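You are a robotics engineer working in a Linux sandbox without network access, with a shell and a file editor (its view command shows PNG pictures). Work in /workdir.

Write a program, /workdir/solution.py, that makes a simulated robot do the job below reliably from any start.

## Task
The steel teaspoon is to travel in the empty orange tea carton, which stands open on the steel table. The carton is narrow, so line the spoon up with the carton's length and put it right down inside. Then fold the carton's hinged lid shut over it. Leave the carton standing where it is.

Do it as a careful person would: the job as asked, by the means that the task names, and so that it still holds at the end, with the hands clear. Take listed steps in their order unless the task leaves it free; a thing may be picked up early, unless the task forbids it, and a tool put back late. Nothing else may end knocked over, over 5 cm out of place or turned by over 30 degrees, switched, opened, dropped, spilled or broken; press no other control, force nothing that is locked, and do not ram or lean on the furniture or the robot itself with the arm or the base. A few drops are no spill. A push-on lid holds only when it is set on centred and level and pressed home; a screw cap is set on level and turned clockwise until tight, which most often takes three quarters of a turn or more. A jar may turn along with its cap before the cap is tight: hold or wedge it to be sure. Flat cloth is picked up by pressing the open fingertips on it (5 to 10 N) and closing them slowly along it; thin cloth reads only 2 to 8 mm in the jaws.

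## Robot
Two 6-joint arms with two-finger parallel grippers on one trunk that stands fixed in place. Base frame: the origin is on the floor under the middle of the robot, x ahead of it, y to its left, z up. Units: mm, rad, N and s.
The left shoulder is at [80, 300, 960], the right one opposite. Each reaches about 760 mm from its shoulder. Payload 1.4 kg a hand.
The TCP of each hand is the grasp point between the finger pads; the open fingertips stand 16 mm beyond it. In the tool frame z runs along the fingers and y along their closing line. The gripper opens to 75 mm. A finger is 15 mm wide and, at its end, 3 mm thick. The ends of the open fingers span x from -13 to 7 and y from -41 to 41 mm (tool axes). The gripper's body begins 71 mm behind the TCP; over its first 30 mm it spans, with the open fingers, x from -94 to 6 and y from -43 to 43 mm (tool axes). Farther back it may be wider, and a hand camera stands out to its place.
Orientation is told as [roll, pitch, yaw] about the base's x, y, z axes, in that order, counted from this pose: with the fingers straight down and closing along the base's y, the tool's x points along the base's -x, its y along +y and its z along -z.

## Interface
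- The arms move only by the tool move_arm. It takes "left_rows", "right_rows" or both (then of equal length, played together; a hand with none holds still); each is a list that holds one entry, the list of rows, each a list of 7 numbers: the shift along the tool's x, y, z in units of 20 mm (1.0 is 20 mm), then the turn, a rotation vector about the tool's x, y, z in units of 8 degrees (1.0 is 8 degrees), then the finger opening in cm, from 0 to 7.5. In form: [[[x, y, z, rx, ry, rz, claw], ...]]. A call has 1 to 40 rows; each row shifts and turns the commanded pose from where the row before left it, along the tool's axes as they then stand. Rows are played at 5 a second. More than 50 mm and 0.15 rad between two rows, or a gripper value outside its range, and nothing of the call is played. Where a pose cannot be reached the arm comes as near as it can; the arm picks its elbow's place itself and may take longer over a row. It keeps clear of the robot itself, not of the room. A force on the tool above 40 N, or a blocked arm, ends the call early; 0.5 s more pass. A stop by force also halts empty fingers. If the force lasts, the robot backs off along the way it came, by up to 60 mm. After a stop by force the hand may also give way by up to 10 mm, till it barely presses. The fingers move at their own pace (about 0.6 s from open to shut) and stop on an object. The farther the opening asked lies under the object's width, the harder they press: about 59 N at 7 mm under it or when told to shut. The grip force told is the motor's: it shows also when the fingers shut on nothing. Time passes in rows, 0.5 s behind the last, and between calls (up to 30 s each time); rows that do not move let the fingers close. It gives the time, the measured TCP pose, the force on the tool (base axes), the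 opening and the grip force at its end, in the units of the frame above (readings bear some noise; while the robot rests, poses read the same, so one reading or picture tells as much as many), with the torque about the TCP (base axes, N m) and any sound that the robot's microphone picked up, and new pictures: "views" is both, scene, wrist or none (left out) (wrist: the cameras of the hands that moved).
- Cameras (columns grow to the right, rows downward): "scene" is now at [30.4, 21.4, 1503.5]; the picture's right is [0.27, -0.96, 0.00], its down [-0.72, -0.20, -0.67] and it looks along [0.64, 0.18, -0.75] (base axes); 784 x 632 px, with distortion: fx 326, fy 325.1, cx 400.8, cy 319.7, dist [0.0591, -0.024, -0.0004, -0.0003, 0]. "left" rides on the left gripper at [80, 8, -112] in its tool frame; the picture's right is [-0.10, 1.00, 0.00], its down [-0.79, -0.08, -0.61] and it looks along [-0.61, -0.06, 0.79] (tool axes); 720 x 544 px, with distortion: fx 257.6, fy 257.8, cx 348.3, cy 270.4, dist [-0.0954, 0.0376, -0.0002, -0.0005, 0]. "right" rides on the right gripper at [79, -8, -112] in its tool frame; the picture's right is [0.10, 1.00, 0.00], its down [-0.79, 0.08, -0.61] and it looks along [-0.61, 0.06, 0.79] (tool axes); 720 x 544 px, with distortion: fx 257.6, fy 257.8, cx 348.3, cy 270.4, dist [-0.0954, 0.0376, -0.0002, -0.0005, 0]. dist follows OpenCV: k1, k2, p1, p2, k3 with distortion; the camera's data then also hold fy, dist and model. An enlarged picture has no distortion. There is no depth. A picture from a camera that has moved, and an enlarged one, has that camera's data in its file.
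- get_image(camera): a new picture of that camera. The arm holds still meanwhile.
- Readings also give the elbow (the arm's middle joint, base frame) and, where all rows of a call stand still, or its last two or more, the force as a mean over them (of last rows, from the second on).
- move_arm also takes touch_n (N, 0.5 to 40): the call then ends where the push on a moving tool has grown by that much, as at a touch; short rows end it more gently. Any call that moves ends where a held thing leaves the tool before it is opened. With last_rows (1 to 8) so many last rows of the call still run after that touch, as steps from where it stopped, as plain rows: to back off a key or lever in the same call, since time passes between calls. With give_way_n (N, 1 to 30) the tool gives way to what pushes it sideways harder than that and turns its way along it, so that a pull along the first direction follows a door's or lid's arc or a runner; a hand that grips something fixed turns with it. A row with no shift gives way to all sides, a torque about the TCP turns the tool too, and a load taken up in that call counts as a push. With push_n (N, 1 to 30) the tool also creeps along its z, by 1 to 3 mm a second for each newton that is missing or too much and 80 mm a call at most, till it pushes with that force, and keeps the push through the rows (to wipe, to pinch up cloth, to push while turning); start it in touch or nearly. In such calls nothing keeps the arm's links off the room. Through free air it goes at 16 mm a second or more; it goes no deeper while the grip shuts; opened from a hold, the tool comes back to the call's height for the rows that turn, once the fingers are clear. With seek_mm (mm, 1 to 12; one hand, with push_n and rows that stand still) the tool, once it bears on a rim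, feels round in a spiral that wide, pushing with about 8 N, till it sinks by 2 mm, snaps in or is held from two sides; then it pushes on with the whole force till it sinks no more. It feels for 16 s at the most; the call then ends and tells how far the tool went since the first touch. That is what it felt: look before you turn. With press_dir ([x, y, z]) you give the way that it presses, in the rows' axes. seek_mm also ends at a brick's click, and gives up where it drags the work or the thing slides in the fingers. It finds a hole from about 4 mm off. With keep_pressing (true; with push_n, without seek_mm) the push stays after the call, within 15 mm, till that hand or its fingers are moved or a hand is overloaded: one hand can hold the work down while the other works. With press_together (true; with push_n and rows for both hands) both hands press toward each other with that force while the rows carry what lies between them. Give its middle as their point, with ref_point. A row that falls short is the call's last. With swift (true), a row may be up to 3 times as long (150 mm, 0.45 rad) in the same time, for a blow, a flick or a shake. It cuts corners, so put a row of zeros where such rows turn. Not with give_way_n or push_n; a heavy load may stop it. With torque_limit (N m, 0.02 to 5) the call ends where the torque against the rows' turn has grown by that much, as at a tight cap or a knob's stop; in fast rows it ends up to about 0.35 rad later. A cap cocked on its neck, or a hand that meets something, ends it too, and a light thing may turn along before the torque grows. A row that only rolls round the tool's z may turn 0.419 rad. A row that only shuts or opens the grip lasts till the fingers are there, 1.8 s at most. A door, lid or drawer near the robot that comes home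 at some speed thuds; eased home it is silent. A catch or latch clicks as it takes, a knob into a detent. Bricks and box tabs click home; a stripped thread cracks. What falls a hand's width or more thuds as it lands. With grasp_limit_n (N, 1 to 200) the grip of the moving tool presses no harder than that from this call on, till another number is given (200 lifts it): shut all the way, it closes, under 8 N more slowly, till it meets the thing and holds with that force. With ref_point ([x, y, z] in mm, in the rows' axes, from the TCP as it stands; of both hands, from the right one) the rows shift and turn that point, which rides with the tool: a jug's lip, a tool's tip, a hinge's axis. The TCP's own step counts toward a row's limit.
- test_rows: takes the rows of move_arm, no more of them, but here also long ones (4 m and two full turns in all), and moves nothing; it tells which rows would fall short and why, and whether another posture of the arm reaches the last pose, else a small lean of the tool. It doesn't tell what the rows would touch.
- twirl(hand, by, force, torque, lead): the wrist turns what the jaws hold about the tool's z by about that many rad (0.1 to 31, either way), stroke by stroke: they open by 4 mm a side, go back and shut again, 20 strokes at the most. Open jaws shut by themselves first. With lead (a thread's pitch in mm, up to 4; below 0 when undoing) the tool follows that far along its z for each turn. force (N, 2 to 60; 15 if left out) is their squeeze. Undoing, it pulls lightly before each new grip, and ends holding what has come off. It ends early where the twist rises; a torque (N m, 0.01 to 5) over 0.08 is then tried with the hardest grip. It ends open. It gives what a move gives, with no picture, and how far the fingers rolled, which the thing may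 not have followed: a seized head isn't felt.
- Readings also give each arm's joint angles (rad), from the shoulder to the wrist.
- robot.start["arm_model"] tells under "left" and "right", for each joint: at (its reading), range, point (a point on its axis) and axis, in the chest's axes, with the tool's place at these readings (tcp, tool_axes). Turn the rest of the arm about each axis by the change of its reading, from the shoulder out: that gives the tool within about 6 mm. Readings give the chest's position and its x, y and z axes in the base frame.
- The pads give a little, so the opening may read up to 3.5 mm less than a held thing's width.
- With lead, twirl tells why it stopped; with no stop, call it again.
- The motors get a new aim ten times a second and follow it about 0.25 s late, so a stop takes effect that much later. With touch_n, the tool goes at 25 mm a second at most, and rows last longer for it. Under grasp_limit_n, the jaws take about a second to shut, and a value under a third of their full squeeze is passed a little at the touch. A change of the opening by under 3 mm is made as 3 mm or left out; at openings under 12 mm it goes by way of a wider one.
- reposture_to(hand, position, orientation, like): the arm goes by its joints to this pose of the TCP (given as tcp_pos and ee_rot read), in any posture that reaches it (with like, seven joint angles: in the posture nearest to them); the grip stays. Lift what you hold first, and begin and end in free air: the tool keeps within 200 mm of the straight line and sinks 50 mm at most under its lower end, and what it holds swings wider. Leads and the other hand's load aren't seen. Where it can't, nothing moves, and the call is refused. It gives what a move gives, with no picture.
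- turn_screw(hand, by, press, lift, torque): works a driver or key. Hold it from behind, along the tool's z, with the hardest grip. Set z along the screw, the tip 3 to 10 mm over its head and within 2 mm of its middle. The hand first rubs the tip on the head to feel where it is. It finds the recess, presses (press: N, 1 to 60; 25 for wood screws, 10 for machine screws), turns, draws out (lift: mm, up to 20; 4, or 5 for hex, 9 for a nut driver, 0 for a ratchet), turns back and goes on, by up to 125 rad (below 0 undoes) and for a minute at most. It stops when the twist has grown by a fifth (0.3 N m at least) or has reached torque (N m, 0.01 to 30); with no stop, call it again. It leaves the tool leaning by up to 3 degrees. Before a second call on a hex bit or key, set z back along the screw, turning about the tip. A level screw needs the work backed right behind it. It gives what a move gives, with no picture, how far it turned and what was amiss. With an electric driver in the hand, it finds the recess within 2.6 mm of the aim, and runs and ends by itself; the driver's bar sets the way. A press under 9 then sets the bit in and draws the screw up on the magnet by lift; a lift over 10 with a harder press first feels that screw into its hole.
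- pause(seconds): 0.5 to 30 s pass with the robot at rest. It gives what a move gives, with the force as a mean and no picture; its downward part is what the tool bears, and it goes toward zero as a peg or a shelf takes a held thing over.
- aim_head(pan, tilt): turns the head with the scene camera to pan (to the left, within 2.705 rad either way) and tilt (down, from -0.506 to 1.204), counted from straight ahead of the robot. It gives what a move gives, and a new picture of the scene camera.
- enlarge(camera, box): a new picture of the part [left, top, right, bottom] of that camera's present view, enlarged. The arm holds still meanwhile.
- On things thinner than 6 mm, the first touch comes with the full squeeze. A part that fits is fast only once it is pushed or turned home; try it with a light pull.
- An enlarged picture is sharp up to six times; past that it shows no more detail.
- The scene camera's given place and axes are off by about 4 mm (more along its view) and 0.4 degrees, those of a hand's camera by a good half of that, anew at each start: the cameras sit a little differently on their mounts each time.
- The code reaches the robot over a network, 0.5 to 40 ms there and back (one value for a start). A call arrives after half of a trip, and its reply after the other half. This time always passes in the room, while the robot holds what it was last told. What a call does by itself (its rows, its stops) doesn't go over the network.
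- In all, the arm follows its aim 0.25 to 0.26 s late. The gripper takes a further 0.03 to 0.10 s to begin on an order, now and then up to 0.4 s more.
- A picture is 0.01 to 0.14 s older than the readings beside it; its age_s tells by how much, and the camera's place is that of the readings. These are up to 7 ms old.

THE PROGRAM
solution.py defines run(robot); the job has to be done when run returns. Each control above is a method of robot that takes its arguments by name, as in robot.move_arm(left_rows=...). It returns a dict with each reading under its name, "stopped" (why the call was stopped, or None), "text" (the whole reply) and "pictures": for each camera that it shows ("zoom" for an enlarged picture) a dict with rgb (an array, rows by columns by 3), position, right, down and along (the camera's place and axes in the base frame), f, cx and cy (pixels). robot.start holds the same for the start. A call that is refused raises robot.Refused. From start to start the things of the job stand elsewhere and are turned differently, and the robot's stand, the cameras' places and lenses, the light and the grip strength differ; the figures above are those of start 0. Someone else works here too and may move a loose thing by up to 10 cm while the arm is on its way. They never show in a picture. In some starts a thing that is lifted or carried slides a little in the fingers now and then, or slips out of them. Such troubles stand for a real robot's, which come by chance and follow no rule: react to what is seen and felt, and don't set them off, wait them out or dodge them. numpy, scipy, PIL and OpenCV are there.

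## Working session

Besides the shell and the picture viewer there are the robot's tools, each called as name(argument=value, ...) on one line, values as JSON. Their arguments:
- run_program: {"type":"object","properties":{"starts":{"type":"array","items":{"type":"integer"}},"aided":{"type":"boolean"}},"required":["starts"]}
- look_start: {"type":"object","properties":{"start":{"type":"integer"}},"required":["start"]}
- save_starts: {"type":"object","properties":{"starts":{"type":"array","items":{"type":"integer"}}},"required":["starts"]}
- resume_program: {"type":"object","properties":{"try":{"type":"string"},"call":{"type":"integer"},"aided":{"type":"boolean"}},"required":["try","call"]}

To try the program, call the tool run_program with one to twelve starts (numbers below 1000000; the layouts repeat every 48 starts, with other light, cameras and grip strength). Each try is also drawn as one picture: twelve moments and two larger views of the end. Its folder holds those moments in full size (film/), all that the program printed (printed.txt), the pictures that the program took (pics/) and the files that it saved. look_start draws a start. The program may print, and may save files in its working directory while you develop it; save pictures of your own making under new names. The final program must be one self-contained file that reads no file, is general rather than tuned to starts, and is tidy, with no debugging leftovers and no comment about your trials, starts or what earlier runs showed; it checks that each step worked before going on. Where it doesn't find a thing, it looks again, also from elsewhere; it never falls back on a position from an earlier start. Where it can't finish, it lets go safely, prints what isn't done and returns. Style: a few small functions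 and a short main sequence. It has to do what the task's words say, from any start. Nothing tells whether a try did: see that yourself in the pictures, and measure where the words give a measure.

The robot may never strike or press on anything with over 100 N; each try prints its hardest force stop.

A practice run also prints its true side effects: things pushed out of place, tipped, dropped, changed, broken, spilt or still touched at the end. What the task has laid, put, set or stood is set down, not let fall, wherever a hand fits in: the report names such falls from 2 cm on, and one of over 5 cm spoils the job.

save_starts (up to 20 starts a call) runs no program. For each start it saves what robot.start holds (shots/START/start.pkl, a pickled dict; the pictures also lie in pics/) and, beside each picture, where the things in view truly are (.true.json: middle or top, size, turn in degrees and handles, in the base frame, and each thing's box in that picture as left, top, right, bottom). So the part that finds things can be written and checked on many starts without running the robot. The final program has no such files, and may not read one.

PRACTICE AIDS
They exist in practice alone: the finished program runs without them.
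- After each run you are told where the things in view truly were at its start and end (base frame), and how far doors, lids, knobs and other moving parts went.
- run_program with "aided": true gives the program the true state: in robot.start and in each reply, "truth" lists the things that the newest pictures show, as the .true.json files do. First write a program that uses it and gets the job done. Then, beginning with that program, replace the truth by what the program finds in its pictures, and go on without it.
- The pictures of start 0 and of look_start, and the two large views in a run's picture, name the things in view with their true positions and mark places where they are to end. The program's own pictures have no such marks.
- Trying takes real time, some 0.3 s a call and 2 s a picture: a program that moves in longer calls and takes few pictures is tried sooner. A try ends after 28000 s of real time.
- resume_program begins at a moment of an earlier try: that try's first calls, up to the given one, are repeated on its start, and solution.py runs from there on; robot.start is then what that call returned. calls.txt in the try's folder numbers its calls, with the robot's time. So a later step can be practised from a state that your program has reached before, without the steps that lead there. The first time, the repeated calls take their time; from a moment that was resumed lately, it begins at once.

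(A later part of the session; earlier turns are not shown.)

run_program(starts=[3,8,13,14,16,17,21,24], aided=true)

```text
start 3: the program ran to its end; ended at 382 s after 260 calls; force stops 0; side effects: none; picture: runs/018_start3/film.png
truly, at the start (base frame, mm): teaspoon middle [672.0, -182.0, 911.0], turned 128.0 degrees; tea box middle [631.0, 95.0, 954.0], turned 42.0 degrees; tea box lid middle [606.0, 123.0, 1036.0], turned to 105.0 degrees (shut 0.0, open 105.0); can opener head middle [295.0, 643.0, 917.0], slid to -0.0 (shut 0.0, open 100.0); red jar lid middle [727.0, 400.0, 907.0], turned -90.0 degrees
truly, at the end (base frame, mm): tea box middle [633.0, 96.0, 954.0], turned 42.0 degrees; tea box lid middle [635.0, 95.0, 1005.0], turned to -0.0 degrees (shut 0.0, open 105.0); can opener head middle [295.0, 643.0, 917.0], slid to -0.0 (shut 0.0, open 100.0)
truly, parts that move: tea box lid turns from 0 (shut) to 105 (open) degrees: 105 at the start, -0 to 105 on the way, -0 at the end; can opener head slides from 0 (shut) to 100 (open) mm: -0 at the start, -0 to -0 on the way, -0 at the end; silver drive wheel turns from 0 (shut) to 360 (open) degrees: 0 at the start, 0 to 0 on the way, 0 at the end; can opener crank turns from 0 (shut) to 360 (open) degrees: 0 at the start, 0 to 0 on the way, 0 at the end
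STAGE 81 r f0 s-10 p48 l-15 | PICK 54 r f0 s-61 p32 l-0 | ! the spoon is not held by its edges | STAGE 71 r f180 s-4 p8 l0 | ! the spoon slipped | STAGE 71 r f180 s-5 p16 l0 | PICK 49 r f0 s-61 p24 l-0 | ! the spoon is not held by its edges | PICK 49 r f0 s-61 p24 l-0 | DIP 67/3 | in [3.0, 6.0, 11.0] 13 | FOLD l 0 | DONE lid 3.0 | cpu 45 calls 260

start 8: the program ran to its end; ended at 538 s after 366 calls; force stops 0; side effects: teaspoon is still touched; picture: runs/018_start8/film.png
truly, at the start (base frame, mm): teaspoon middle [680.0, -126.0, 911.0], turned -26.0 degrees; tea box middle [635.0, 134.0, 954.0], turned 49.0 degrees; tea box lid middle [607.0, 159.0, 1036.0], turned to 105.0 degrees (shut 0.0, open 105.0); red jar lid middle [619.0, 450.0, 907.0], turned -90.0 degrees; can opener head middle [495.0, 693.0, 917.0], slid to -0.0 (shut 0.0, open 100.0); can opener crank middle [403.0, 693.0, 1017.0], turned to 0.0 degrees (shut 0.0, open 360.0)
truly, at the end (base frame, mm): teaspoon middle [651.0, -220.0, 961.0], turned -48.0 degrees; tea box middle [635.0, 134.0, 954.0], turned 49.0 degrees; tea box lid middle [607.0, 159.0, 1036.0], turned to 105.0 degrees (shut 0.0, open 105.0); red jar lid middle [619.0, 450.0, 907.0], turned -90.0 degrees; can opener crank middle [403.0, 693.0, 1017.0], turned to 0.0 degrees (shut 0.0, open 360.0)
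truly, parts that move: tea box lid turns from 0 (shut) to 105 (open) degrees: 105 at the start, 105 to 105 on the way, 105 at the end; can opener head slides from 0 (shut) to 100 (open) mm: -0 at the start, -0 to -0 on the way, -0 at the end; can opener crank turns from 0 (shut) to 360 (open) degrees: 0 at the start, 0 to 0 on the way, 0 at the end
not done
s no way into the carton | PICK 260 r f0 s-38 p-32 l-0 | DIP 302/254 | ! the right hand has no way into the carton | PICK 260 r f0 s-38 p-32 l-0 | DIP 288/9 | ! the right hand has no way into the carton | PICK 260 r f0 s-38 p-32 l-0 | DIP 220/287 | ! the right hand has no way into the carton | PICK 260 r f0 s-38 p-32 l-0 | DIP 183/10 | ! the right hand has no way into the carton | cpu 59 calls 366

start 13: the program ran to its end; ended at 121 s after 93 calls; force stops 0; side effects: none; picture: runs/018_start13/film.png
truly, at the start (base frame, mm): teaspoon middle [737.0, -118.0, 911.0], turned 106.0 degrees; tea box middle [587.0, 118.0, 954.0], turned -91.0 degrees; tea box lid middle [624.0, 117.0, 1036.0], turned to 105.0 degrees (shut 0.0, open 105.0); red jar lid middle [699.0, 400.0, 907.0], turned -90.0 degrees; can opener head middle [445.0, 643.0, 917.0], slid to -0.0 (shut 0.0, open 100.0); can opener crank middle [353.0, 643.0, 1017.0], turned to 0.0 degrees (shut 0.0, open 360.0)
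truly, at the end (base frame, mm): teaspoon middle [737.0, -118.0, 911.0], turned 106.0 degrees; tea box middle [587.0, 118.0, 954.0], turned -91.0 degrees; tea box lid middle [624.0, 117.0, 1036.0], turned to 105.0 degrees (shut 0.0, open 105.0); can opener crank middle [353.0, 643.0, 1017.0], turned to 0.0 degrees (shut 0.0, open 360.0); can opener head middle [445.0, 643.0, 917.0], slid to -0.0 (shut 0.0, open 100.0)
truly, parts that move: tea box lid turns from 0 (shut) to 105 (open) degrees: 105 at the start, 105 to 105 on the way, 105 at the end; can opener head slides from 0 (shut) to 100 (open) mm: -0 at the start, -0 to -0 on the way, -0 at the end; can opener crank turns from 0 (shut) to 360 (open) degrees: 0 at the start, 0 to 0 on the way, 0 at the end
not done
 spoon is out of reach | PICK inf l f0 s-55 p-32 l-0 | ! the spoon is out of reach | PICK inf l f0 s-55 p-32 l-0 | ! the spoon is out of reach | PICK inf l f0 s-55 p-32 l-0 | ! the spoon is out of reach | PICK inf l f0 s-55 p-32 l-0 | ! the spoon is out of reach | PICK inf l f0 s-55 p-32 l-0 | ! the spoon is out of reach | PICK inf l f0 s-55 p-32 l-0 | ! the spoon is out of reach | cpu 42 calls 93

start 14: the program ran to its end; ended at 179 s after 117 calls; force stops 0; side effects: none; picture: runs/018_start14/film.png
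truly, at the start (base frame, mm): teaspoon middle [489.0, -83.0, 911.0], turned -19.0 degrees; tea box middle [639.0, 249.0, 954.0], turned -76.0 degrees; tea box lid middle [675.0, 258.0, 1036.0], turned to 105.0 degrees (shut 0.0, open 105.0); can opener head middle [295.0, 643.0, 917.0], slid to -0.0 (shut 0.0, open 100.0); red jar lid middle [598.0, 516.0, 907.0], turned -90.0 degrees
truly, at the end (base frame, mm): tea box middle [639.0, 247.0, 954.0], turned -75.0 degrees; tea box lid middle [636.0, 246.0, 1005.0], turned to 0.1 degrees (shut 0.0, open 105.0); can opener crank middle [203.0, 643.0, 1017.0], turned to 0.0 degrees (shut 0.0, open 360.0); can opener head middle [295.0, 643.0, 917.0], slid to -0.0 (shut 0.0, open 100.0); red jar lid middle [598.0, 516.0, 907.0], turned -90.0 degrees
truly, parts that move: tea box lid turns from 0 (shut) to 105 (open) degrees: 105 at the start, 0.1 to 105 on the way, 0.1 at the end; can opener head slides from 0 (shut) to 100 (open) mm: -0 at the start, -0 to -0 on the way, -0 at the end; can opener crank turns from 0 (shut) to 360 (open) degrees: 0 at the start, 0 to 0 on the way, 0 at the end
PICK 57 l f180 s-55 p-32 l0 | DIP 52/7 | in [3.0, -3.0, 11.0] 13 | FOLD l 24 | DONE lid 0.0 | cpu 28 calls 117

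start 16: the program ran to its end; ended at 235 s after 160 calls; force stops 0; side effects: none; picture: runs/018_start16/film.png
truly, at the start (base frame, mm): teaspoon middle [619.0, -24.0, 911.0], turned 81.0 degrees; tea box middle [490.0, 32.0, 954.0], turned -172.0 degrees; tea box lid middle [494.0, -5.0, 1036.0], turned to 105.0 degrees (shut 0.0, open 105.0); red jar lid middle [598.0, 338.0, 907.0], turned -90.0 degrees; can opener crank middle [203.0, 693.0, 1017.0], turned to 0.0 degrees (shut 0.0, open 360.0)
truly, at the end (base frame, mm): teaspoon middle [493.0, 24.0, 915.0], turned -174.0 degrees; tea box middle [490.0, 32.0, 954.0], turned -172.0 degrees; tea box lid middle [489.0, 35.0, 1005.0], turned to -0.0 degrees (shut 0.0, open 105.0); red jar lid middle [598.0, 338.0, 907.0], turned -90.0 degrees; can opener crank middle [203.0, 693.0, 1017.0], turned to 0.0 degrees (shut 0.0, open 360.0)
truly, parts that move: tea box lid turns from 0 (shut) to 105 (open) degrees: 105 at the start, -0 to 105 on the way, -0 at the end; can opener crank turns from 0 (shut) to 360 (open) degrees: 0 at the start, 0 to 0 on the way, 0 at the end
STAGE 73 r f180 s-27 p-48 l-7 | PICK 39 l f0 s-58 p-0 l-0 | DIP 45/4 | in [-2.0, 8.0, 11.0] 13 | FOLD r 1 | DONE lid 1.5 | cpu 36 calls 160

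start 17: the program ran to its end; ended at 285 s after 183 calls; force stops 0; side effects: none; picture: runs/018_start17/film.png
truly, at the start (base frame, mm): teaspoon middle [580.0, -127.0, 911.0], turned 28.0 degrees; tea box middle [761.0, 46.0, 954.0], turned 151.0 degrees; tea box lid middle [742.0, 14.0, 1036.0], turned to 105.0 degrees (shut 0.0, open 105.0); can opener head middle [245.0, 593.0, 917.0], slid to -0.0 (shut 0.0, open 100.0); red jar lid middle [668.0, 350.0, 907.0], turned -90.0 degrees
truly, at the end (base frame, mm): teaspoon middle [409.0, -46.0, 911.0], turned 164.0 degrees; tea box middle [761.0, 46.0, 954.0], turned 151.0 degrees; tea box lid middle [742.0, 14.0, 1036.0], turned to 105.0 degrees (shut 0.0, open 105.0)
truly, parts that move: tea box lid turns from 0 (shut) to 105 (open) degrees: 105 at the start, 105 to 105 on the way, 105 at the end; can opener head slides from 0 (shut) to 100 (open) mm: -0 at the start, -0 to -0 on the way, -0 at the end; can opener crank turns from 0 (shut) to 360 (open) degrees: 0 at the start, 0 to 0 on the way, 0 at the end
not done
re it was | PICK 54 l f0 s-60 p24 l-0 | ! the spoon is not where it was | PICK 54 l f0 s-60 p24 l-0 | ! the spoon is not where it was | PICK 54 l f0 s-60 p24 l-0 | ! the spoon is not where it was | PICK 54 l f0 s-60 p24 l-0 | ! the spoon is not where it was | PICK 54 l f0 s-60 p24 l-0 | ! the spoon is not where it was | PICK 54 l f0 s-60 p24 l-0 | ! the spoon is not where it was | cpu 51 calls 183

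start 21: the program ran to its end; ended at 254 s after 172 calls; force stops 0; side effects: none; picture: runs/018_start21/film.png
truly, at the start (base frame, mm): teaspoon middle [495.0, -163.0, 911.0], turned -125.0 degrees; tea box middle [725.0, 6.0, 954.0], turned 139.0 degrees; tea box lid middle [700.0, -22.0, 1036.0], turned to 105.0 degrees (shut 0.0, open 105.0); red jar lid middle [628.0, 400.0, 907.0], turned -90.0 degrees; can opener head middle [245.0, 643.0, 917.0], slid to -0.0 (shut 0.0, open 100.0); dish brush middle [465.0, -590.0, 733.0], turned -87.0 degrees
truly, at the end (base frame, mm): tea box middle [727.0, 7.0, 954.0], turned 139.0 degrees; tea box lid middle [728.0, 9.0, 1005.0], turned to -0.0 degrees (shut 0.0, open 105.0); red jar lid middle [628.0, 400.0, 907.0], turned -90.0 degrees
truly, parts that move: tea box lid turns from 0 (shut) to 105 (open) degrees: 105 at the start, -0 to 105 on the way, -0 at the end; can opener head slides from 0 (shut) to 100 (open) mm: -0 at the start, -0 to -0 on the way, -0 at the end; silver drive wheel turns from 0 (shut) to 360 (open) degrees: 0 at the start, 0 to 0 on the way, 0 at the end; can opener crank turns from 0 (shut) to 360 (open) degrees: 0 at the start, 0 to 0 on the way, 0 at the end
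STAGE 77 r f0 s-4 p8 l-0 | ! the spoon slipped | STAGE 77 r f0 s-4 p8 l-0 | PICK 54 l f0 s-61 p32 l-0 | DIP 58/8 | in [-3.0, 11.0, 11.0] 13 | FOLD r 1 | DONE lid 0.0 | cpu 35 calls 172

start 24: the program ran to its end; ended at 406 s after 261 calls; force stops 2, the hardest at 40 N; side effects: none; picture: runs/018_start24/film.png
truly, at the start (base frame, mm): teaspoon middle [673.0, -21.0, 911.0], turned -179.0 degrees; tea box middle [514.0, 42.0, 954.0], turned 127.0 degrees; tea box lid middle [484.0, 20.0, 1036.0], turned to 105.0 degrees (shut 0.0, open 105.0); red jar lid middle [648.0, 361.0, 907.0], turned -90.0 degrees; can opener head middle [345.0, 643.0, 917.0], slid to -0.0 (shut 0.0, open 100.0); can opener crank middle [253.0, 643.0, 1017.0], turned to 0.0 degrees (shut 0.0, open 360.0)
truly, at the end (base frame, mm): teaspoon middle [688.0, -112.0, 911.0], turned -165.0 degrees; tea box middle [514.0, 42.0, 954.0], turned 127.0 degrees; tea box lid middle [484.0, 20.0, 1036.0], turned to 105.0 degrees (shut 0.0, open 105.0); can opener crank middle [253.0, 643.0, 1017.0], turned to 0.0 degrees (shut 0.0, open 360.0); red jar lid middle [648.0, 361.0, 907.0], turned -90.0 degrees; can opener head middle [345.0, 643.0, 917.0], slid to -0.0 (shut 0.0, open 100.0)
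truly, parts that move: tea box lid turns from 0 (shut) to 105 (open) degrees: 105 at the start, 105 to 105 on the way, 105 at the end; can opener head slides from 0 (shut) to 100 (open) mm: -0 at the start, -0 to -0 on the way, -0 at the end; can opener crank turns from 0 (shut) to 360 (open) degrees: 0 at the start, 0 to 0 on the way, 0 at the end; silver drive wheel turns from 0 (shut) to 360 (open) degrees: 0 at the start, 0 to 0 on the way, 0 at the end
not done
7 p32 l-50 | ! the spoon is not held by its edges | STAGE 169 r f0 s1 p32 l-40 | ! the spoon is not held by its edges | STAGE 164 r f0 s1 p32 l-38 | ! the spoon is not held by its edges | STAGE 135 r f0 s-3 p48 l-30 | ! the spoon is not held by its edges | STAGE 91 r f0 s-11 p48 l-0 | ! the spoon is not where it was | STAGE 115 r f0 s-11 p48 l-0 | ! the spoon is not where it was | cpu 67 calls 261
```

```bash
cd /workdir && ls && wc -l src/* && cat src/a_geo.py
```

```text
build.py
cal.pkl
dev
err.pkl
mont.py
pics
runs
s0.txt
s1.txt
search0.py
shots
solution.py
src
start0
summ.py
t.py
t2.py
view
  217 src/a_geo.py
  261 src/b_vis.py
  115 src/c_arm.py
  222 src/d_plan.py
  327 src/e_task.py
   74 src/z_dev.py
 1216 total
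"""Put the teaspoon down inside the open tea carton and fold the carton's lid shut.

Lengths are in mm and angles in degrees. A pose is a 4 x 4 matrix, or a stack of them.
The carton's frame lies in the middle of its bottom, x along its length, the hinge at +y.
The spoon's frame lies under its middle, x toward the bowl.
"""
from itertools import product
from types import SimpleNamespace

import cv2
import numpy as np
from numpy.linalg import inv, norm
from scipy.optimize import least_squares
from scipy.spatial.transform import Rotation

TABLE = 904.0                       # height of the table top
RIM, FLOOR = 100.0, 4.0             # the carton's rim and inner floor, above the table
LID_OPEN = 105.0
PARKED = np.array([0, -14, 74, 80, 0, 0.0])
WIDE, NARROW, LOOSE, SHUT = 40.0, 22.0, 16.0, 0.0       # finger openings
HOVER = 65.0
RANDOM = np.random.default_rng(0)


class Setback(Exception):
    """A step did not work out."""


class Slip(Setback):
    """The spoon has slipped in the fingers, or out of them."""


# ---------------------------------------------------------------- poses and searching

def cos(angle):
    return np.cos(np.radians(angle))


def sin(angle):
    return np.sin(np.radians(angle))


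def atan(y, x):
    return np.degrees(np.arctan2(y, x))


def over(value):
    return np.maximum(value, 0)


def pose(axes=np.eye(3), place=(0, 0, 0)):
    T = np.zeros(np.broadcast_shapes(np.shape(axes)[:-2], np.shape(place)[:-1]) + (4, 4))
    T[..., :3, :3], T[..., :3, 3], T[..., 3, 3] = axes, place, 1
    return T


def shift(x=0, y=0, z=0):
    return pose(place=np.stack(np.broadcast_arrays(x, y, z), -1))


def turn(axis, angle):
    i, j = {'x': (1, 2), 'y': (2, 0), 'z': (0, 1)}[axis]
    T, c, s = shift(np.zeros(np.shape(angle))), cos(angle), sin(angle)
    T[..., i, i], T[..., i, j], T[..., j, i], T[..., j, j] = c, -s, s, c
    return T


def twist(v):
    """The pose of a shift and a rotation vector."""
    return pose(Rotation.from_rotvec(v[..., 3:6], degrees=True).as_matrix(), v[..., :3])


def step(A, B):
    """The shift and the rotation vector from pose A to pose B, in A's axes."""
    T = inv(A) @ B
    return np.concatenate([T[..., :3, 3], Rotation.from_matrix(T[..., :3, :3]).as_rotvec(degrees=True)], -1)


def on_table(x, y, yaw):
    return shift(x, y, TABLE) @ turn('z', yaw)


def levelled(T):
    return on_table(T[0, 3], T[1, 3], atan(T[1, 0], T[0, 0]))


def apply(T, points):
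    return points @ np.swapaxes(T[..., :3, :3], -1, -2) + T[..., None, :3, 3]


def apart(A, B):
    """How far the ends of a thing move from pose A to pose B."""
    ends = np.array([[70.0, 0, 0], [-70, 0, 0]])
    return norm(apply(A, ends) - apply(B, ends), axis=-1).max(-1)


def trace(corners, spacing):
    """Points along a line through these corners, and the line's direction at each."""
    points, ways = [], []
    for a, b in zip(np.array(corners[:-1], float), np.array(corners[1:], float)):
        n = max(1, round(norm(b - a) / spacing))
        points += [a + (b - a) * (k + 0.5) / n for k in range(n)]
        ways += [(b - a) / norm(b - a)] * n
    return np.array(points), np.array(ways)


def evolve(cost, low, high, first=800, rounds=25, size=120):
    """Differential evolution: the best parameters within the bounds, and their cost."""
    X = RANDOM.uniform(low, high, (first, len(low)))
    C = cost(X)
    for _ in range(rounds):
        best = np.argsort(C)[:30]
        X, C = X[best], C[best]
        a, b, c = RANDOM.integers(0, [[12], [30], [30]], (3, size))
        new = np.clip(X[a] + RANDOM.uniform(0.2, 1, (size, 1)) * (X[b] - X[c]), low, high)
        X, C = np.vstack([X, new]), np.r_[C, cost(new)]
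    return X[C.argmin()], C.min()


# ---------------------------------------------------------------- shapes

SPOON_X = np.array([-70, -68.5, -65, -50, -30, -10, 10, 20, 24, 28, 34, 43, 52, 60, 66, 69, 70])
SPOON_Y = np.array([0, 3.2, 4.6, 4.5, 4.1, 3.1, 2.1, 2.4, 4, 9, 12.8, 14.6, 13.7, 10.7, 6.3, 3, 0])


def spoon_height(x):
    return np.interp(x, [-70, -50, -30, -10, 10, 20, 28, 45, 70], [2, 1.3, 3.3, 7.2, 12, 12, 9.5, 8, 9.5])


SPOON_SIDE = np.stack([SPOON_X, SPOON_Y, spoon_height(SPOON_X)], 1)
SPOON_OUTLINE = trace(np.vstack([SPOON_SIDE, SPOON_SIDE[-2::-1] * [1, -1, 1]]), 2.5)
SPOON_POINTS = np.vstack([trace(SPOON_SIDE[[0, 4, 6, 9]] * [1, 0, 1], 7)[0], SPOON_SIDE[[0, -1]],
                          SPOON_SIDE[9:15], SPOON_SIDE[9:15] * [1, -1, 1], [[45, 0, 0], [58, 0, 3]]])


def resting(roll, upturned):
    """The spoon's pose as it lies on something level, from the frame on the surface under it."""
    return shift(z=7 + upturned) @ turn('y', 3.7 * upturned) @ turn('x', roll + 180 * upturned) @ shift(z=-7)


def carton_faces(lid):
    """Four walls, the lid and its tab: a corner and two sides, whose cross product points outward."""
    corner, (x, y, z) = np.array([-75, -29, 0.0]), np.diag([150, 58, RIM])
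    hinge, up = corner + y + z + [0, 0, 0.5], np.array([0, -cos(lid), sin(lid)])
    return np.array([[corner, x, z], [corner + y, z, x], [corner, z, y], [corner + x, y, z],
                     [hinge, 58 * up, x], [hinge + 58 * up + [46, 0, 0], 11 * up, [70, 0, 0]]])


def carton_points(lid):
    """Points along the carton's rim, its upright edges and the outline of its lid."""
    *_, (hinge, up, x), (root, tab, wide) = carton_faces(lid)
    ends = [(-75, 29), (-75, -29), (75, -29), (75, 29)]
    return np.vstack([trace([(*end, RIM) for end in ends + ends[:1]], 6)[0],
                      trace([hinge, hinge + up, root + tab, root + tab + wide, hinge + up + x, hinge + x], 8)[0],
                      [(*end, z) for end in ends for z in range(20, 101, 16)], [hinge + up, hinge + up + x]])


def carton_distance(points, lid):
    """From points in the carton's frame to its walls and lid."""
    x, y, z = np.moveaxis(points, -1, 0)
    dx, dy = abs(x) - 74, abs(y) - 28
    ring = np.hypot(over(dx), over(dy)) + over(-np.maximum(dx, dy))
    along, off = (29 - y) * cos(lid) + (z - RIM) * sin(lid), (y - 29) * sin(lid) + (z - RIM) * cos(lid)
    return np.minimum(np.hypot(ring, over(z - RIM)), np.sqrt(over(dx)**2 + over(abs(along - 30) - 30)**2 + off**2)) - 1


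def hand_distance(points, opening):
    """From points in the tool's frame to the fingers, the gripper's body and the wrist."""
    x, y, z, most = points[..., 0], abs(points[..., 1]), points[..., 2], np.maximum
    back = most(np.minimum(0.95 * z - 19, 2.2 * z + 25), -94)
    outer = opening / 2 + np.minimum(most(5.4 - 0.18 * z, 2 - 0.42 * z), 24)
    finger = most(most(abs(z + 28) - 44, most(x - 6, 0.7 * (back - x))), most(opening / 2 - y, 0.93 * (y - outer)))
    body = most(most(abs(x + 44) - 50, y - 43), abs(z + 78) - 15)
    wrist = most(np.hypot(x + 44, y) - np.where(z > -145, 31, 45), abs(z + 190) - 100)
    return np.minimum(np.minimum(finger, body), wrist)


def hand_balls(opening):
    """Balls (x, y, z, radius) at the corners of the hand, the four at the fingertips first."""
    w = opening / 2
    half = [(6, w + 2.5, 16, 0), (-4, w + 2.5, 16, 0), (6, w + 4.5, 4, 0), (-16, w + 4.5, 4, 0),
            (6, w + 7.5, -13, 0), (-31, w + 7.5, -13, 0), (6, w + 24, -51, 0), (-94, w + 24, -51, 0),
            (6, 43, -71, 0), (-94, 43, -71, 0), (-94, 43, -90, 0), (85, 8, -121, 21), (50, 8, -121, 12),
            (15, 8, -121, 12), (-44, 0, -166, 48), (-44, 0, -210, 45)]
    return np.array([(x, side * y, z, r) for x, y, z, r in half for side in (1, -1)])


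SHUT_FINGERS = np.vstack([np.linspace(*hand_balls(SHUT)[[k, k + 8], :3], 16) for k in range(4)])


# ---------------------------------------------------------------- kinematics

UPPER_ARM, FOREARM, FOREARM_SET = 264.0, np.hypot(245, 60), atan(60, 245)


def links(shoulder, q):
    """Poses of the elbow, the wrist and the tool for joint angles q."""
    yaw, lift, bend, pitch, side, roll = np.moveaxis(q, -1, 0)
    elbow = shift(*shoulder) @ turn('z', yaw) @ shift(20) @ turn('y', lift) @ shift(z=UPPER_ARM)
    wrist = elbow @ turn('y', bend) @ shift(-60, 0, 245)
    tool = wrist @ turn('y', pitch) @ shift(z=74.1) @ turn('x', side) @ turn('z', roll) @ shift(44, 0, 166.2)
    return elbow, wrist, tool


def joint_angles(shoulder, T):
    """Joint angles for a tool pose; out of reach, the elbow's angle runs past its limit."""
    centre = (T @ [-44, 0, -166.2, 1])[..., :3] - shoulder
    yaw = atan(centre[..., 1], centre[..., 0])
    z = (turn('z', -yaw) @ T)[..., :3, 2]
    down, side = 180 - atan(z[..., 0], -z[..., 2]), atan(-z[..., 1], np.hypot(z[..., 0], z[..., 2]))
    x = (turn('x', -side) @ turn('y', -down) @ turn('z', -yaw) @ T)[..., :3, 0]
    out, up = norm(centre[..., :2], axis=-1) - 20 - 74.1 * sin(down), centre[..., 2] - 74.1 * cos(down)
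    c = (out**2 + up**2 - UPPER_ARM**2 - FOREARM**2) / (2 * UPPER_ARM * FOREARM)
    bend = np.degrees(np.arccos(np.clip(c, -1, 1)))
    lift = atan(out, up) - atan(FOREARM * sin(bend), UPPER_ARM + FOREARM * cos(bend))
    bend = bend + FOREARM_SET
    return np.stack([yaw, lift, bend - 100 * over(c - 1), down - lift - bend, side, atan(x[..., 1], x[..., 0])], -1)
```

```bash
cd /workdir && cat src/b_vis.py
```

```text
# ---------------------------------------------------------------- pictures

GRID = np.stack(np.meshgrid(np.arange(200, 900, 2.0), np.arange(-560, 560, 2.0), TABLE + 5, indexing='ij'), -1)[:, :, 0]


def camera(pic):
    return pose(np.stack([pic['right'], pic['down'], pic['along']], 1), pic['position'])


def project(pic, points):
    local = apply(inv(camera(pic)), points)
    x, y = np.moveaxis(np.clip(local[..., :2] / np.maximum(local[..., 2:], 1e-3), -2.5, 2.5), -1, 0)
    k1, k2, p1, p2, k3 = pic.get('dist', np.zeros(5))
    r = x * x + y * y
    gain = 1 + r * (k1 + r * (k2 + r * k3))
    x, y = x * gain + 2 * p1 * x * y + p2 * (r + 2 * x * x), y * gain + p1 * (r + 2 * y * y) + 2 * p2 * x * y
    return np.stack([pic['f'] * x + pic['cx'], pic.get('fy', pic['f']) * y + pic['cy']], -1)


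def sample(image, pixels):
    flat = pixels.reshape(-1, pixels.shape[-2], 2).astype(np.float32)
    return cv2.remap(image, flat, None, cv2.INTER_LINEAR).reshape(pixels.shape[:-1] + image.shape[2:])


def blur(image, sigma):
    return cv2.GaussianBlur(image.astype(np.float32), (0, 0), sigma)


def tones(pic):
    """Log brightness, with the colours stressed."""
    light = np.log(blur(pic['rgb'], 0.8) + 25)
    return 2 * light - light.mean(2, keepdims=True)


def orange(pic):
    r, g, b = np.moveaxis(blur(pic['rgb'], 1), -1, 0)
    total = r + g + b + 30
    return np.clip((r - g) / total * 10 - 0.8, 0, 1) * np.clip((g - b) / total * 25, 0, 1)


def new_orange(before, now, carton):
    """How many pixels near the carton are orange that were not in an earlier picture from the same place."""
    left, top, right, bottom = box_round(now, apply(carton, carton_points(LID_OPEN)), 100)
    fresh = (orange(now) > 0.7) & (cv2.dilate(orange(before), np.ones((5, 5))) < 0.4)
    return cv2.erode(fresh.astype(np.uint8), np.ones((3, 3)))[top:bottom, left:right].sum()


def edge_field(pic, sigma):
    """Strength and doubled direction of the edges."""
    gx, gy = (cv2.Sobel(tones(pic), -1, *order, scale=1 / 8) for order in ((1, 0), (0, 1)))
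    xx, xy, yy = (gx * gx).mean(2), (gx * gy).mean(2), (gy * gy).mean(2)
    return blur(np.stack([xx - yy, 2 * xy], -1) / (xx + yy + 0.012**2)[..., None], sigma)


def behind_carton(eye, points, lid):
    """Which points the carton hides from the eye, all in the carton's frame."""
    hidden, ray = np.zeros(points.shape[:-1], bool), points - eye
    for corner, a, b in carton_faces(lid):
        t = ((corner - eye) @ np.cross(a, b)) / (ray @ np.cross(a, b) + 1e-9)
        hit = eye + t[..., None] * ray - corner
        inside = (abs(hit @ a / (a @ a) - 0.5) < 0.5) & (abs(hit @ b / (b @ b) - 0.5) < 0.5)
        hidden |= inside & (t > 0) & ((1 - t) * norm(ray, axis=-1) > 1.5)
    return hidden


def in_sight(pic, points, carton=None):
    """Which points lie in the picture, hidden neither by the camera's own hand nor by the carton."""
    pixels, eye = project(pic, points), pic['position']
    seen = ((pixels > 4) & (pixels < np.array(pic['rgb'].shape[1::-1]) - 4)).all(-1)
    if 'tool' in pic:
        local, start = apply(inv(pic['tool']), points), apply(inv(pic['tool']), eye[None])
        length = norm(local - start, axis=-1, keepdims=True)
        for way in range(50, 170, 5):
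            seen &= hand_distance(start + (local - start) * np.minimum(way, length - 8) / length, pic['opening']) > 2
    if carton is not None:
        seen &= ~behind_carton(apply(inv(carton), eye[None])[0], apply(inv(carton), points), LID_OPEN)
    return seen


def normals(pic, T, points, ways):
    pixels = project(pic, apply(T, points))
    along = project(pic, apply(T, points + ways)) - pixels
    return pixels, along[..., ::-1] * [-1, 1] / (norm(along, axis=-1, keepdims=True) + 1e-9)


def edge_match(pic, field, T, points, ways):
    """How well the picture's edges run along a model's, at each of its points."""
    pixels, across = normals(pic, T, points, ways)
    f, u, v = sample(field, pixels), across[..., 0], across[..., 1]
    return f[..., 0] * (u * u - v * v) + f[..., 1] * 2 * u * v


def snap(pic, place, x, span, points, ways, reach):
    """Pull the pose place(x) onto the edges within reach pixels; also tells which points have met one."""
    pixels, across = normals(pic, place(x), points, ways)
    image, offsets = tones(pic), np.arange(-reach - 1, reach + 1.1, 0.5)
    line = pixels[:, None] + across[:, None] * offsets[:, None]
    profile = sum(sample(image, line + k * across[:, None, ::-1] * [1, -1]) for k in (-2, 0, 2)) / 3
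    slope = norm(profile[:, 2:] - profile[:, :-2], axis=-1) / 3**0.5
    left, mid, right, offsets = slope[:, :-2], slope[:, 1:-1], slope[:, 2:], offsets[2:-2]
    peaks = (mid >= left) & (mid >= right)
    best = np.arange(len(points)), (peaks * mid / (mid + 0.02) * np.exp(-0.5 * (offsets / reach)**2)).argmax(1)
    fine = 0.25 * np.clip((left - right) / (left - 2 * mid + right - 1e-9), -1, 1)
    found = pixels + across * (offsets + fine)[best][:, None]
    weight = (peaks * np.clip(mid / 0.012 - 0.3, 0, 1))[best]

    def miss(x):
        return ((project(pic, apply(place(x), points)) - found) * across).sum(1)

    x = least_squares(lambda x: np.r_[miss(x) * weight, x / span], x, bounds=(-1.3 * span, 1.3 * span), loss='cauchy',
                      f_scale=max(0.7, reach / 4), x_scale=span, max_nfev=8).x
    return x, weight * (abs(miss(x)) < 1.3)


# ---------------------------------------------------------------- seeing the carton

def carton_look(pic, T, lid):
    """The carton's visible edges, and spots on its faces with +1 for orange outside and -1 for inside."""
    eye, edges, spots, signs = apply(inv(T), pic['position'][None])[0], {}, [], []
    patch = np.stack(np.meshgrid(*[np.linspace(0.06, 0.94, 7)] * 2), -1).reshape(-1, 2)
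    for k, (corner, a, b) in enumerate(carton_faces(lid)):
        outside = (eye - corner) @ np.cross(a, b) > 0
        for start, way in ((corner, a), (corner, b), (corner + a, b), (corner + b, a)):
            if outside or min(start[2], start[2] + way[2]) >= RIM:
                edges[tuple(np.round(start / 2 + way / 4))] = trace([start, start + way], 4)
        if k < 5:
            spots.append(corner + patch @ [a, b])
            signs.append(np.full(len(patch), 1 if outside else -1))
    (points, ways), spots = map(np.vstack, zip(*edges.values())), np.vstack(spots)
    a, b = (in_sight(pic, apply(T, p)) & ~behind_carton(eye, p, lid) for p in (points, spots))
    return points[a], ways[a], spots[b], np.concatenate(signs)[b]


def carton_mismatch(pic):
    """A function that rates carton poses against the picture, lower being better."""
    field, colour = edge_field(pic, 2.5), blur(orange(pic), 2)

    def mismatch(T, points, ways, spots, signs):
        if min(len(points), len(spots)) < 40:
            return np.zeros(T.shape[:-2])
        paint = (sample(colour, project(pic, apply(T, spots))) - 0.5) * signs
        return -edge_match(pic, field, T, points[::2], ways[::2]).mean(-1) - 0.5 * paint.mean(-1)
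    return mismatch


def fit_carton(pic, place, span, lid=LID_OPEN):
    """The carton's pose place(x) with x within the span, and the share of its edges that were found."""
    mismatch, look = carton_mismatch(pic), carton_look(pic, place(0 * span), lid)
    x, _ = evolve(lambda X: mismatch(place(X), *look), -span, span, 1500, 16)
    for reach in (6, 4, 3, 2):
        points, ways, _, _ = carton_look(pic, place(x), lid)
        if len(points) < 40:
            return place(x), 0.0
        x, met = snap(pic, place, x, span, points, ways, reach)
    return place(x), met.mean()


def guess_carton(pic, lid):
    """The carton's rough pose anywhere on the table, found round the largest orange patch."""
    patch = blur(sample(orange(pic), project(pic, GRID + [0, 0, 45])), 20)
    x, y, _ = GRID[np.unravel_index(patch.argmax(), patch.shape)]
    mismatch, tries = carton_mismatch(pic), []
    for yaw in range(0, 360, 20):
        look = carton_look(pic, on_table(x, y, yaw), lid)
        tries.append(evolve(lambda X: mismatch(on_table(*X.T), *look),
                            [x - 90, y - 90, yaw - 12], [x + 90, y + 90, yaw + 12], 800, 8))
    return on_table(*min(tries, key=lambda found: found[1])[0])


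def lid_angle(pic, carton):
    mismatch, angles = carton_mismatch(pic), np.arange(0, LID_OPEN + 1, 1.5)
    angle = angles[np.argmin([mismatch(carton, *carton_look(pic, carton, lid)) for lid in angles])]
    return LID_OPEN if angle > LID_OPEN - 6 else angle


# ---------------------------------------------------------------- seeing the spoon and the fingers

def roughness(pic, carton):
    """Top view of the table: 0 where it is bare, 1 at edges and things, and 0.5 where it is not seen."""
    light = np.log(pic['rgb'].mean(2) + 25)
    detail = sample(blur(abs(blur(light, 0.7) - blur(light, 1.6)), 0.7), project(pic, GRID))
    seen = in_sight(pic, GRID, carton)
    grain = np.percentile(detail[seen], 25) if seen.any() else 0
    return np.where(seen, 1 - np.exp(-(over(detail - grain) / (2.5 * grain + 0.003))**2), 0.5).astype(np.float32)


def bare_table(rough, room):
    """Top view of the distance to the nearest edge or other thing, on the piece of table round the carton."""
    local = apply(inv(room.spoon), GRID)
    own = np.hypot(over(abs(local[..., 0]) - 65), local[..., 1]) < 30
    _, marks, sizes, _ = cv2.connectedComponentsWithStats(((rough > 0.35) & ~own).astype(np.uint8))
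    clear = (marks == 0) | (sizes[marks, cv2.CC_STAT_AREA] < 25)
    bare = 2 * cv2.distanceTransform(clear.astype(np.uint8), cv2.DIST_L2, 5)
    _, pieces = cv2.connectedComponents((bare > 18).astype(np.uint8))
    near = off_line(GRID, room.carton[:3, 3], room.spoon[:3, 3]) < 90
    return bare * (pieces == np.bincount(pieces[near & (bare > 18)], minlength=1).argmax())


def guess_spoons(rough, count):
    """Poses of the most spoon-like marks in the top view."""
    cells, yaws = np.stack(np.meshgrid(*[np.arange(-100, 101, 2.0)] * 2, indexing='ij'), -1), range(0, 360, 6)
    scores = []
    for yaw in yaws:
        x, y = np.moveaxis(cells @ turn('z', yaw)[:2, :2], -1, 0)
        off = np.maximum(abs(y) - np.interp(x, SPOON_X, SPOON_Y), abs(x) - 70)
        on, round_it = off < 1, abs(off - 19) < 7
        scores.append(cv2.filter2D(rough, -1, on / on.sum() - round_it / round_it.sum()))
    best, yaw = np.max(scores, 0), np.array(yaws)[np.argmax(scores, 0)]
    for _ in range(count):
        cell = np.unravel_index(best.argmax(), best.shape)
        yield on_table(*GRID[cell][:2], yaw[cell])
        best[norm(GRID - GRID[cell], axis=-1) < 70] = -1


def fit_spoon(pic, place, span, carton=None):
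    """The spoon's pose place(x) with x within the span, and the share of its outline that was found."""
    field, x = edge_field(pic, 2), 0 * span

    def outline(x):
        seen = in_sight(pic, apply(place(x), SPOON_OUTLINE[0]), carton)
        return SPOON_OUTLINE[0][seen], SPOON_OUTLINE[1][seen]

    def mismatch(X):
        match = edge_match(pic, field, place(X), points, ways)
        beyond = edge_match(pic, field, place(X), points + 2.5 * np.cross([0, 0, 1], ways), ways)
        return np.average(0.7 * over(beyond) - match, axis=-1, weights=1 + 4 * abs(ways[:, 1]))

    for reach in (4, 3, 2):
        points, ways = outline(x)
        if len(points) < 30:
            return place(x), 0.0
        if reach == 4:
            x, _ = evolve(mismatch, -span, span, 4000, 16)
            points, ways = outline(x)
        x, met = snap(pic, place, x, span, points, ways, reach)
    return place(x), np.average(met, weights=1 + 4 * abs(ways[:, 1]))


def fit_fingers(pic, tool, opening):
    """By what shift the fingers appear off the tool's pose in their own camera's picture."""
    edge = np.array([(6.8, 20.9, -45.9), (6.8, 15.4, -32.9), (6.8, 7.3, -13.9), (6.8, 2.3, 13.3), (6.8, -0.3, 13.3),
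                     (-3.2, -0.5, 13.3), (-30.2, 0.9, -13.9), (-49.2, 2.8, -32.9)]) + [0, opening / 2, 0]
    points, ways = map(np.vstack, zip(trace(edge, 2), trace(edge * [1, -1, 1], 2)))
    field, span = edge_field(pic, 1), np.full(3, 8.0)

    def place(x):
        return tool @ shift(*x.T)

    x, _ = evolve(lambda X: -edge_match(pic, field, place(X), points, ways).mean(-1), -span, span, rounds=10)
    x, met = snap(pic, place, x, span, points, ways, 2)
    return shift(*x * (met.mean() > 0.6))


def box_round(pic, points, margin):
    """The part of the picture that holds these points with some millimetres to spare."""
    around = np.vstack([np.eye(3), -np.eye(3)])[:, None] * margin
    pixels, size = project(pic, (points + around).reshape(-1, 3)), np.array(pic['rgb'].shape[1::-1])
    low = np.clip(pixels.min(0), 0, size - 40)
    return [int(v) for v in (*low, *np.clip(pixels.max(0), low + 40, size))]
```

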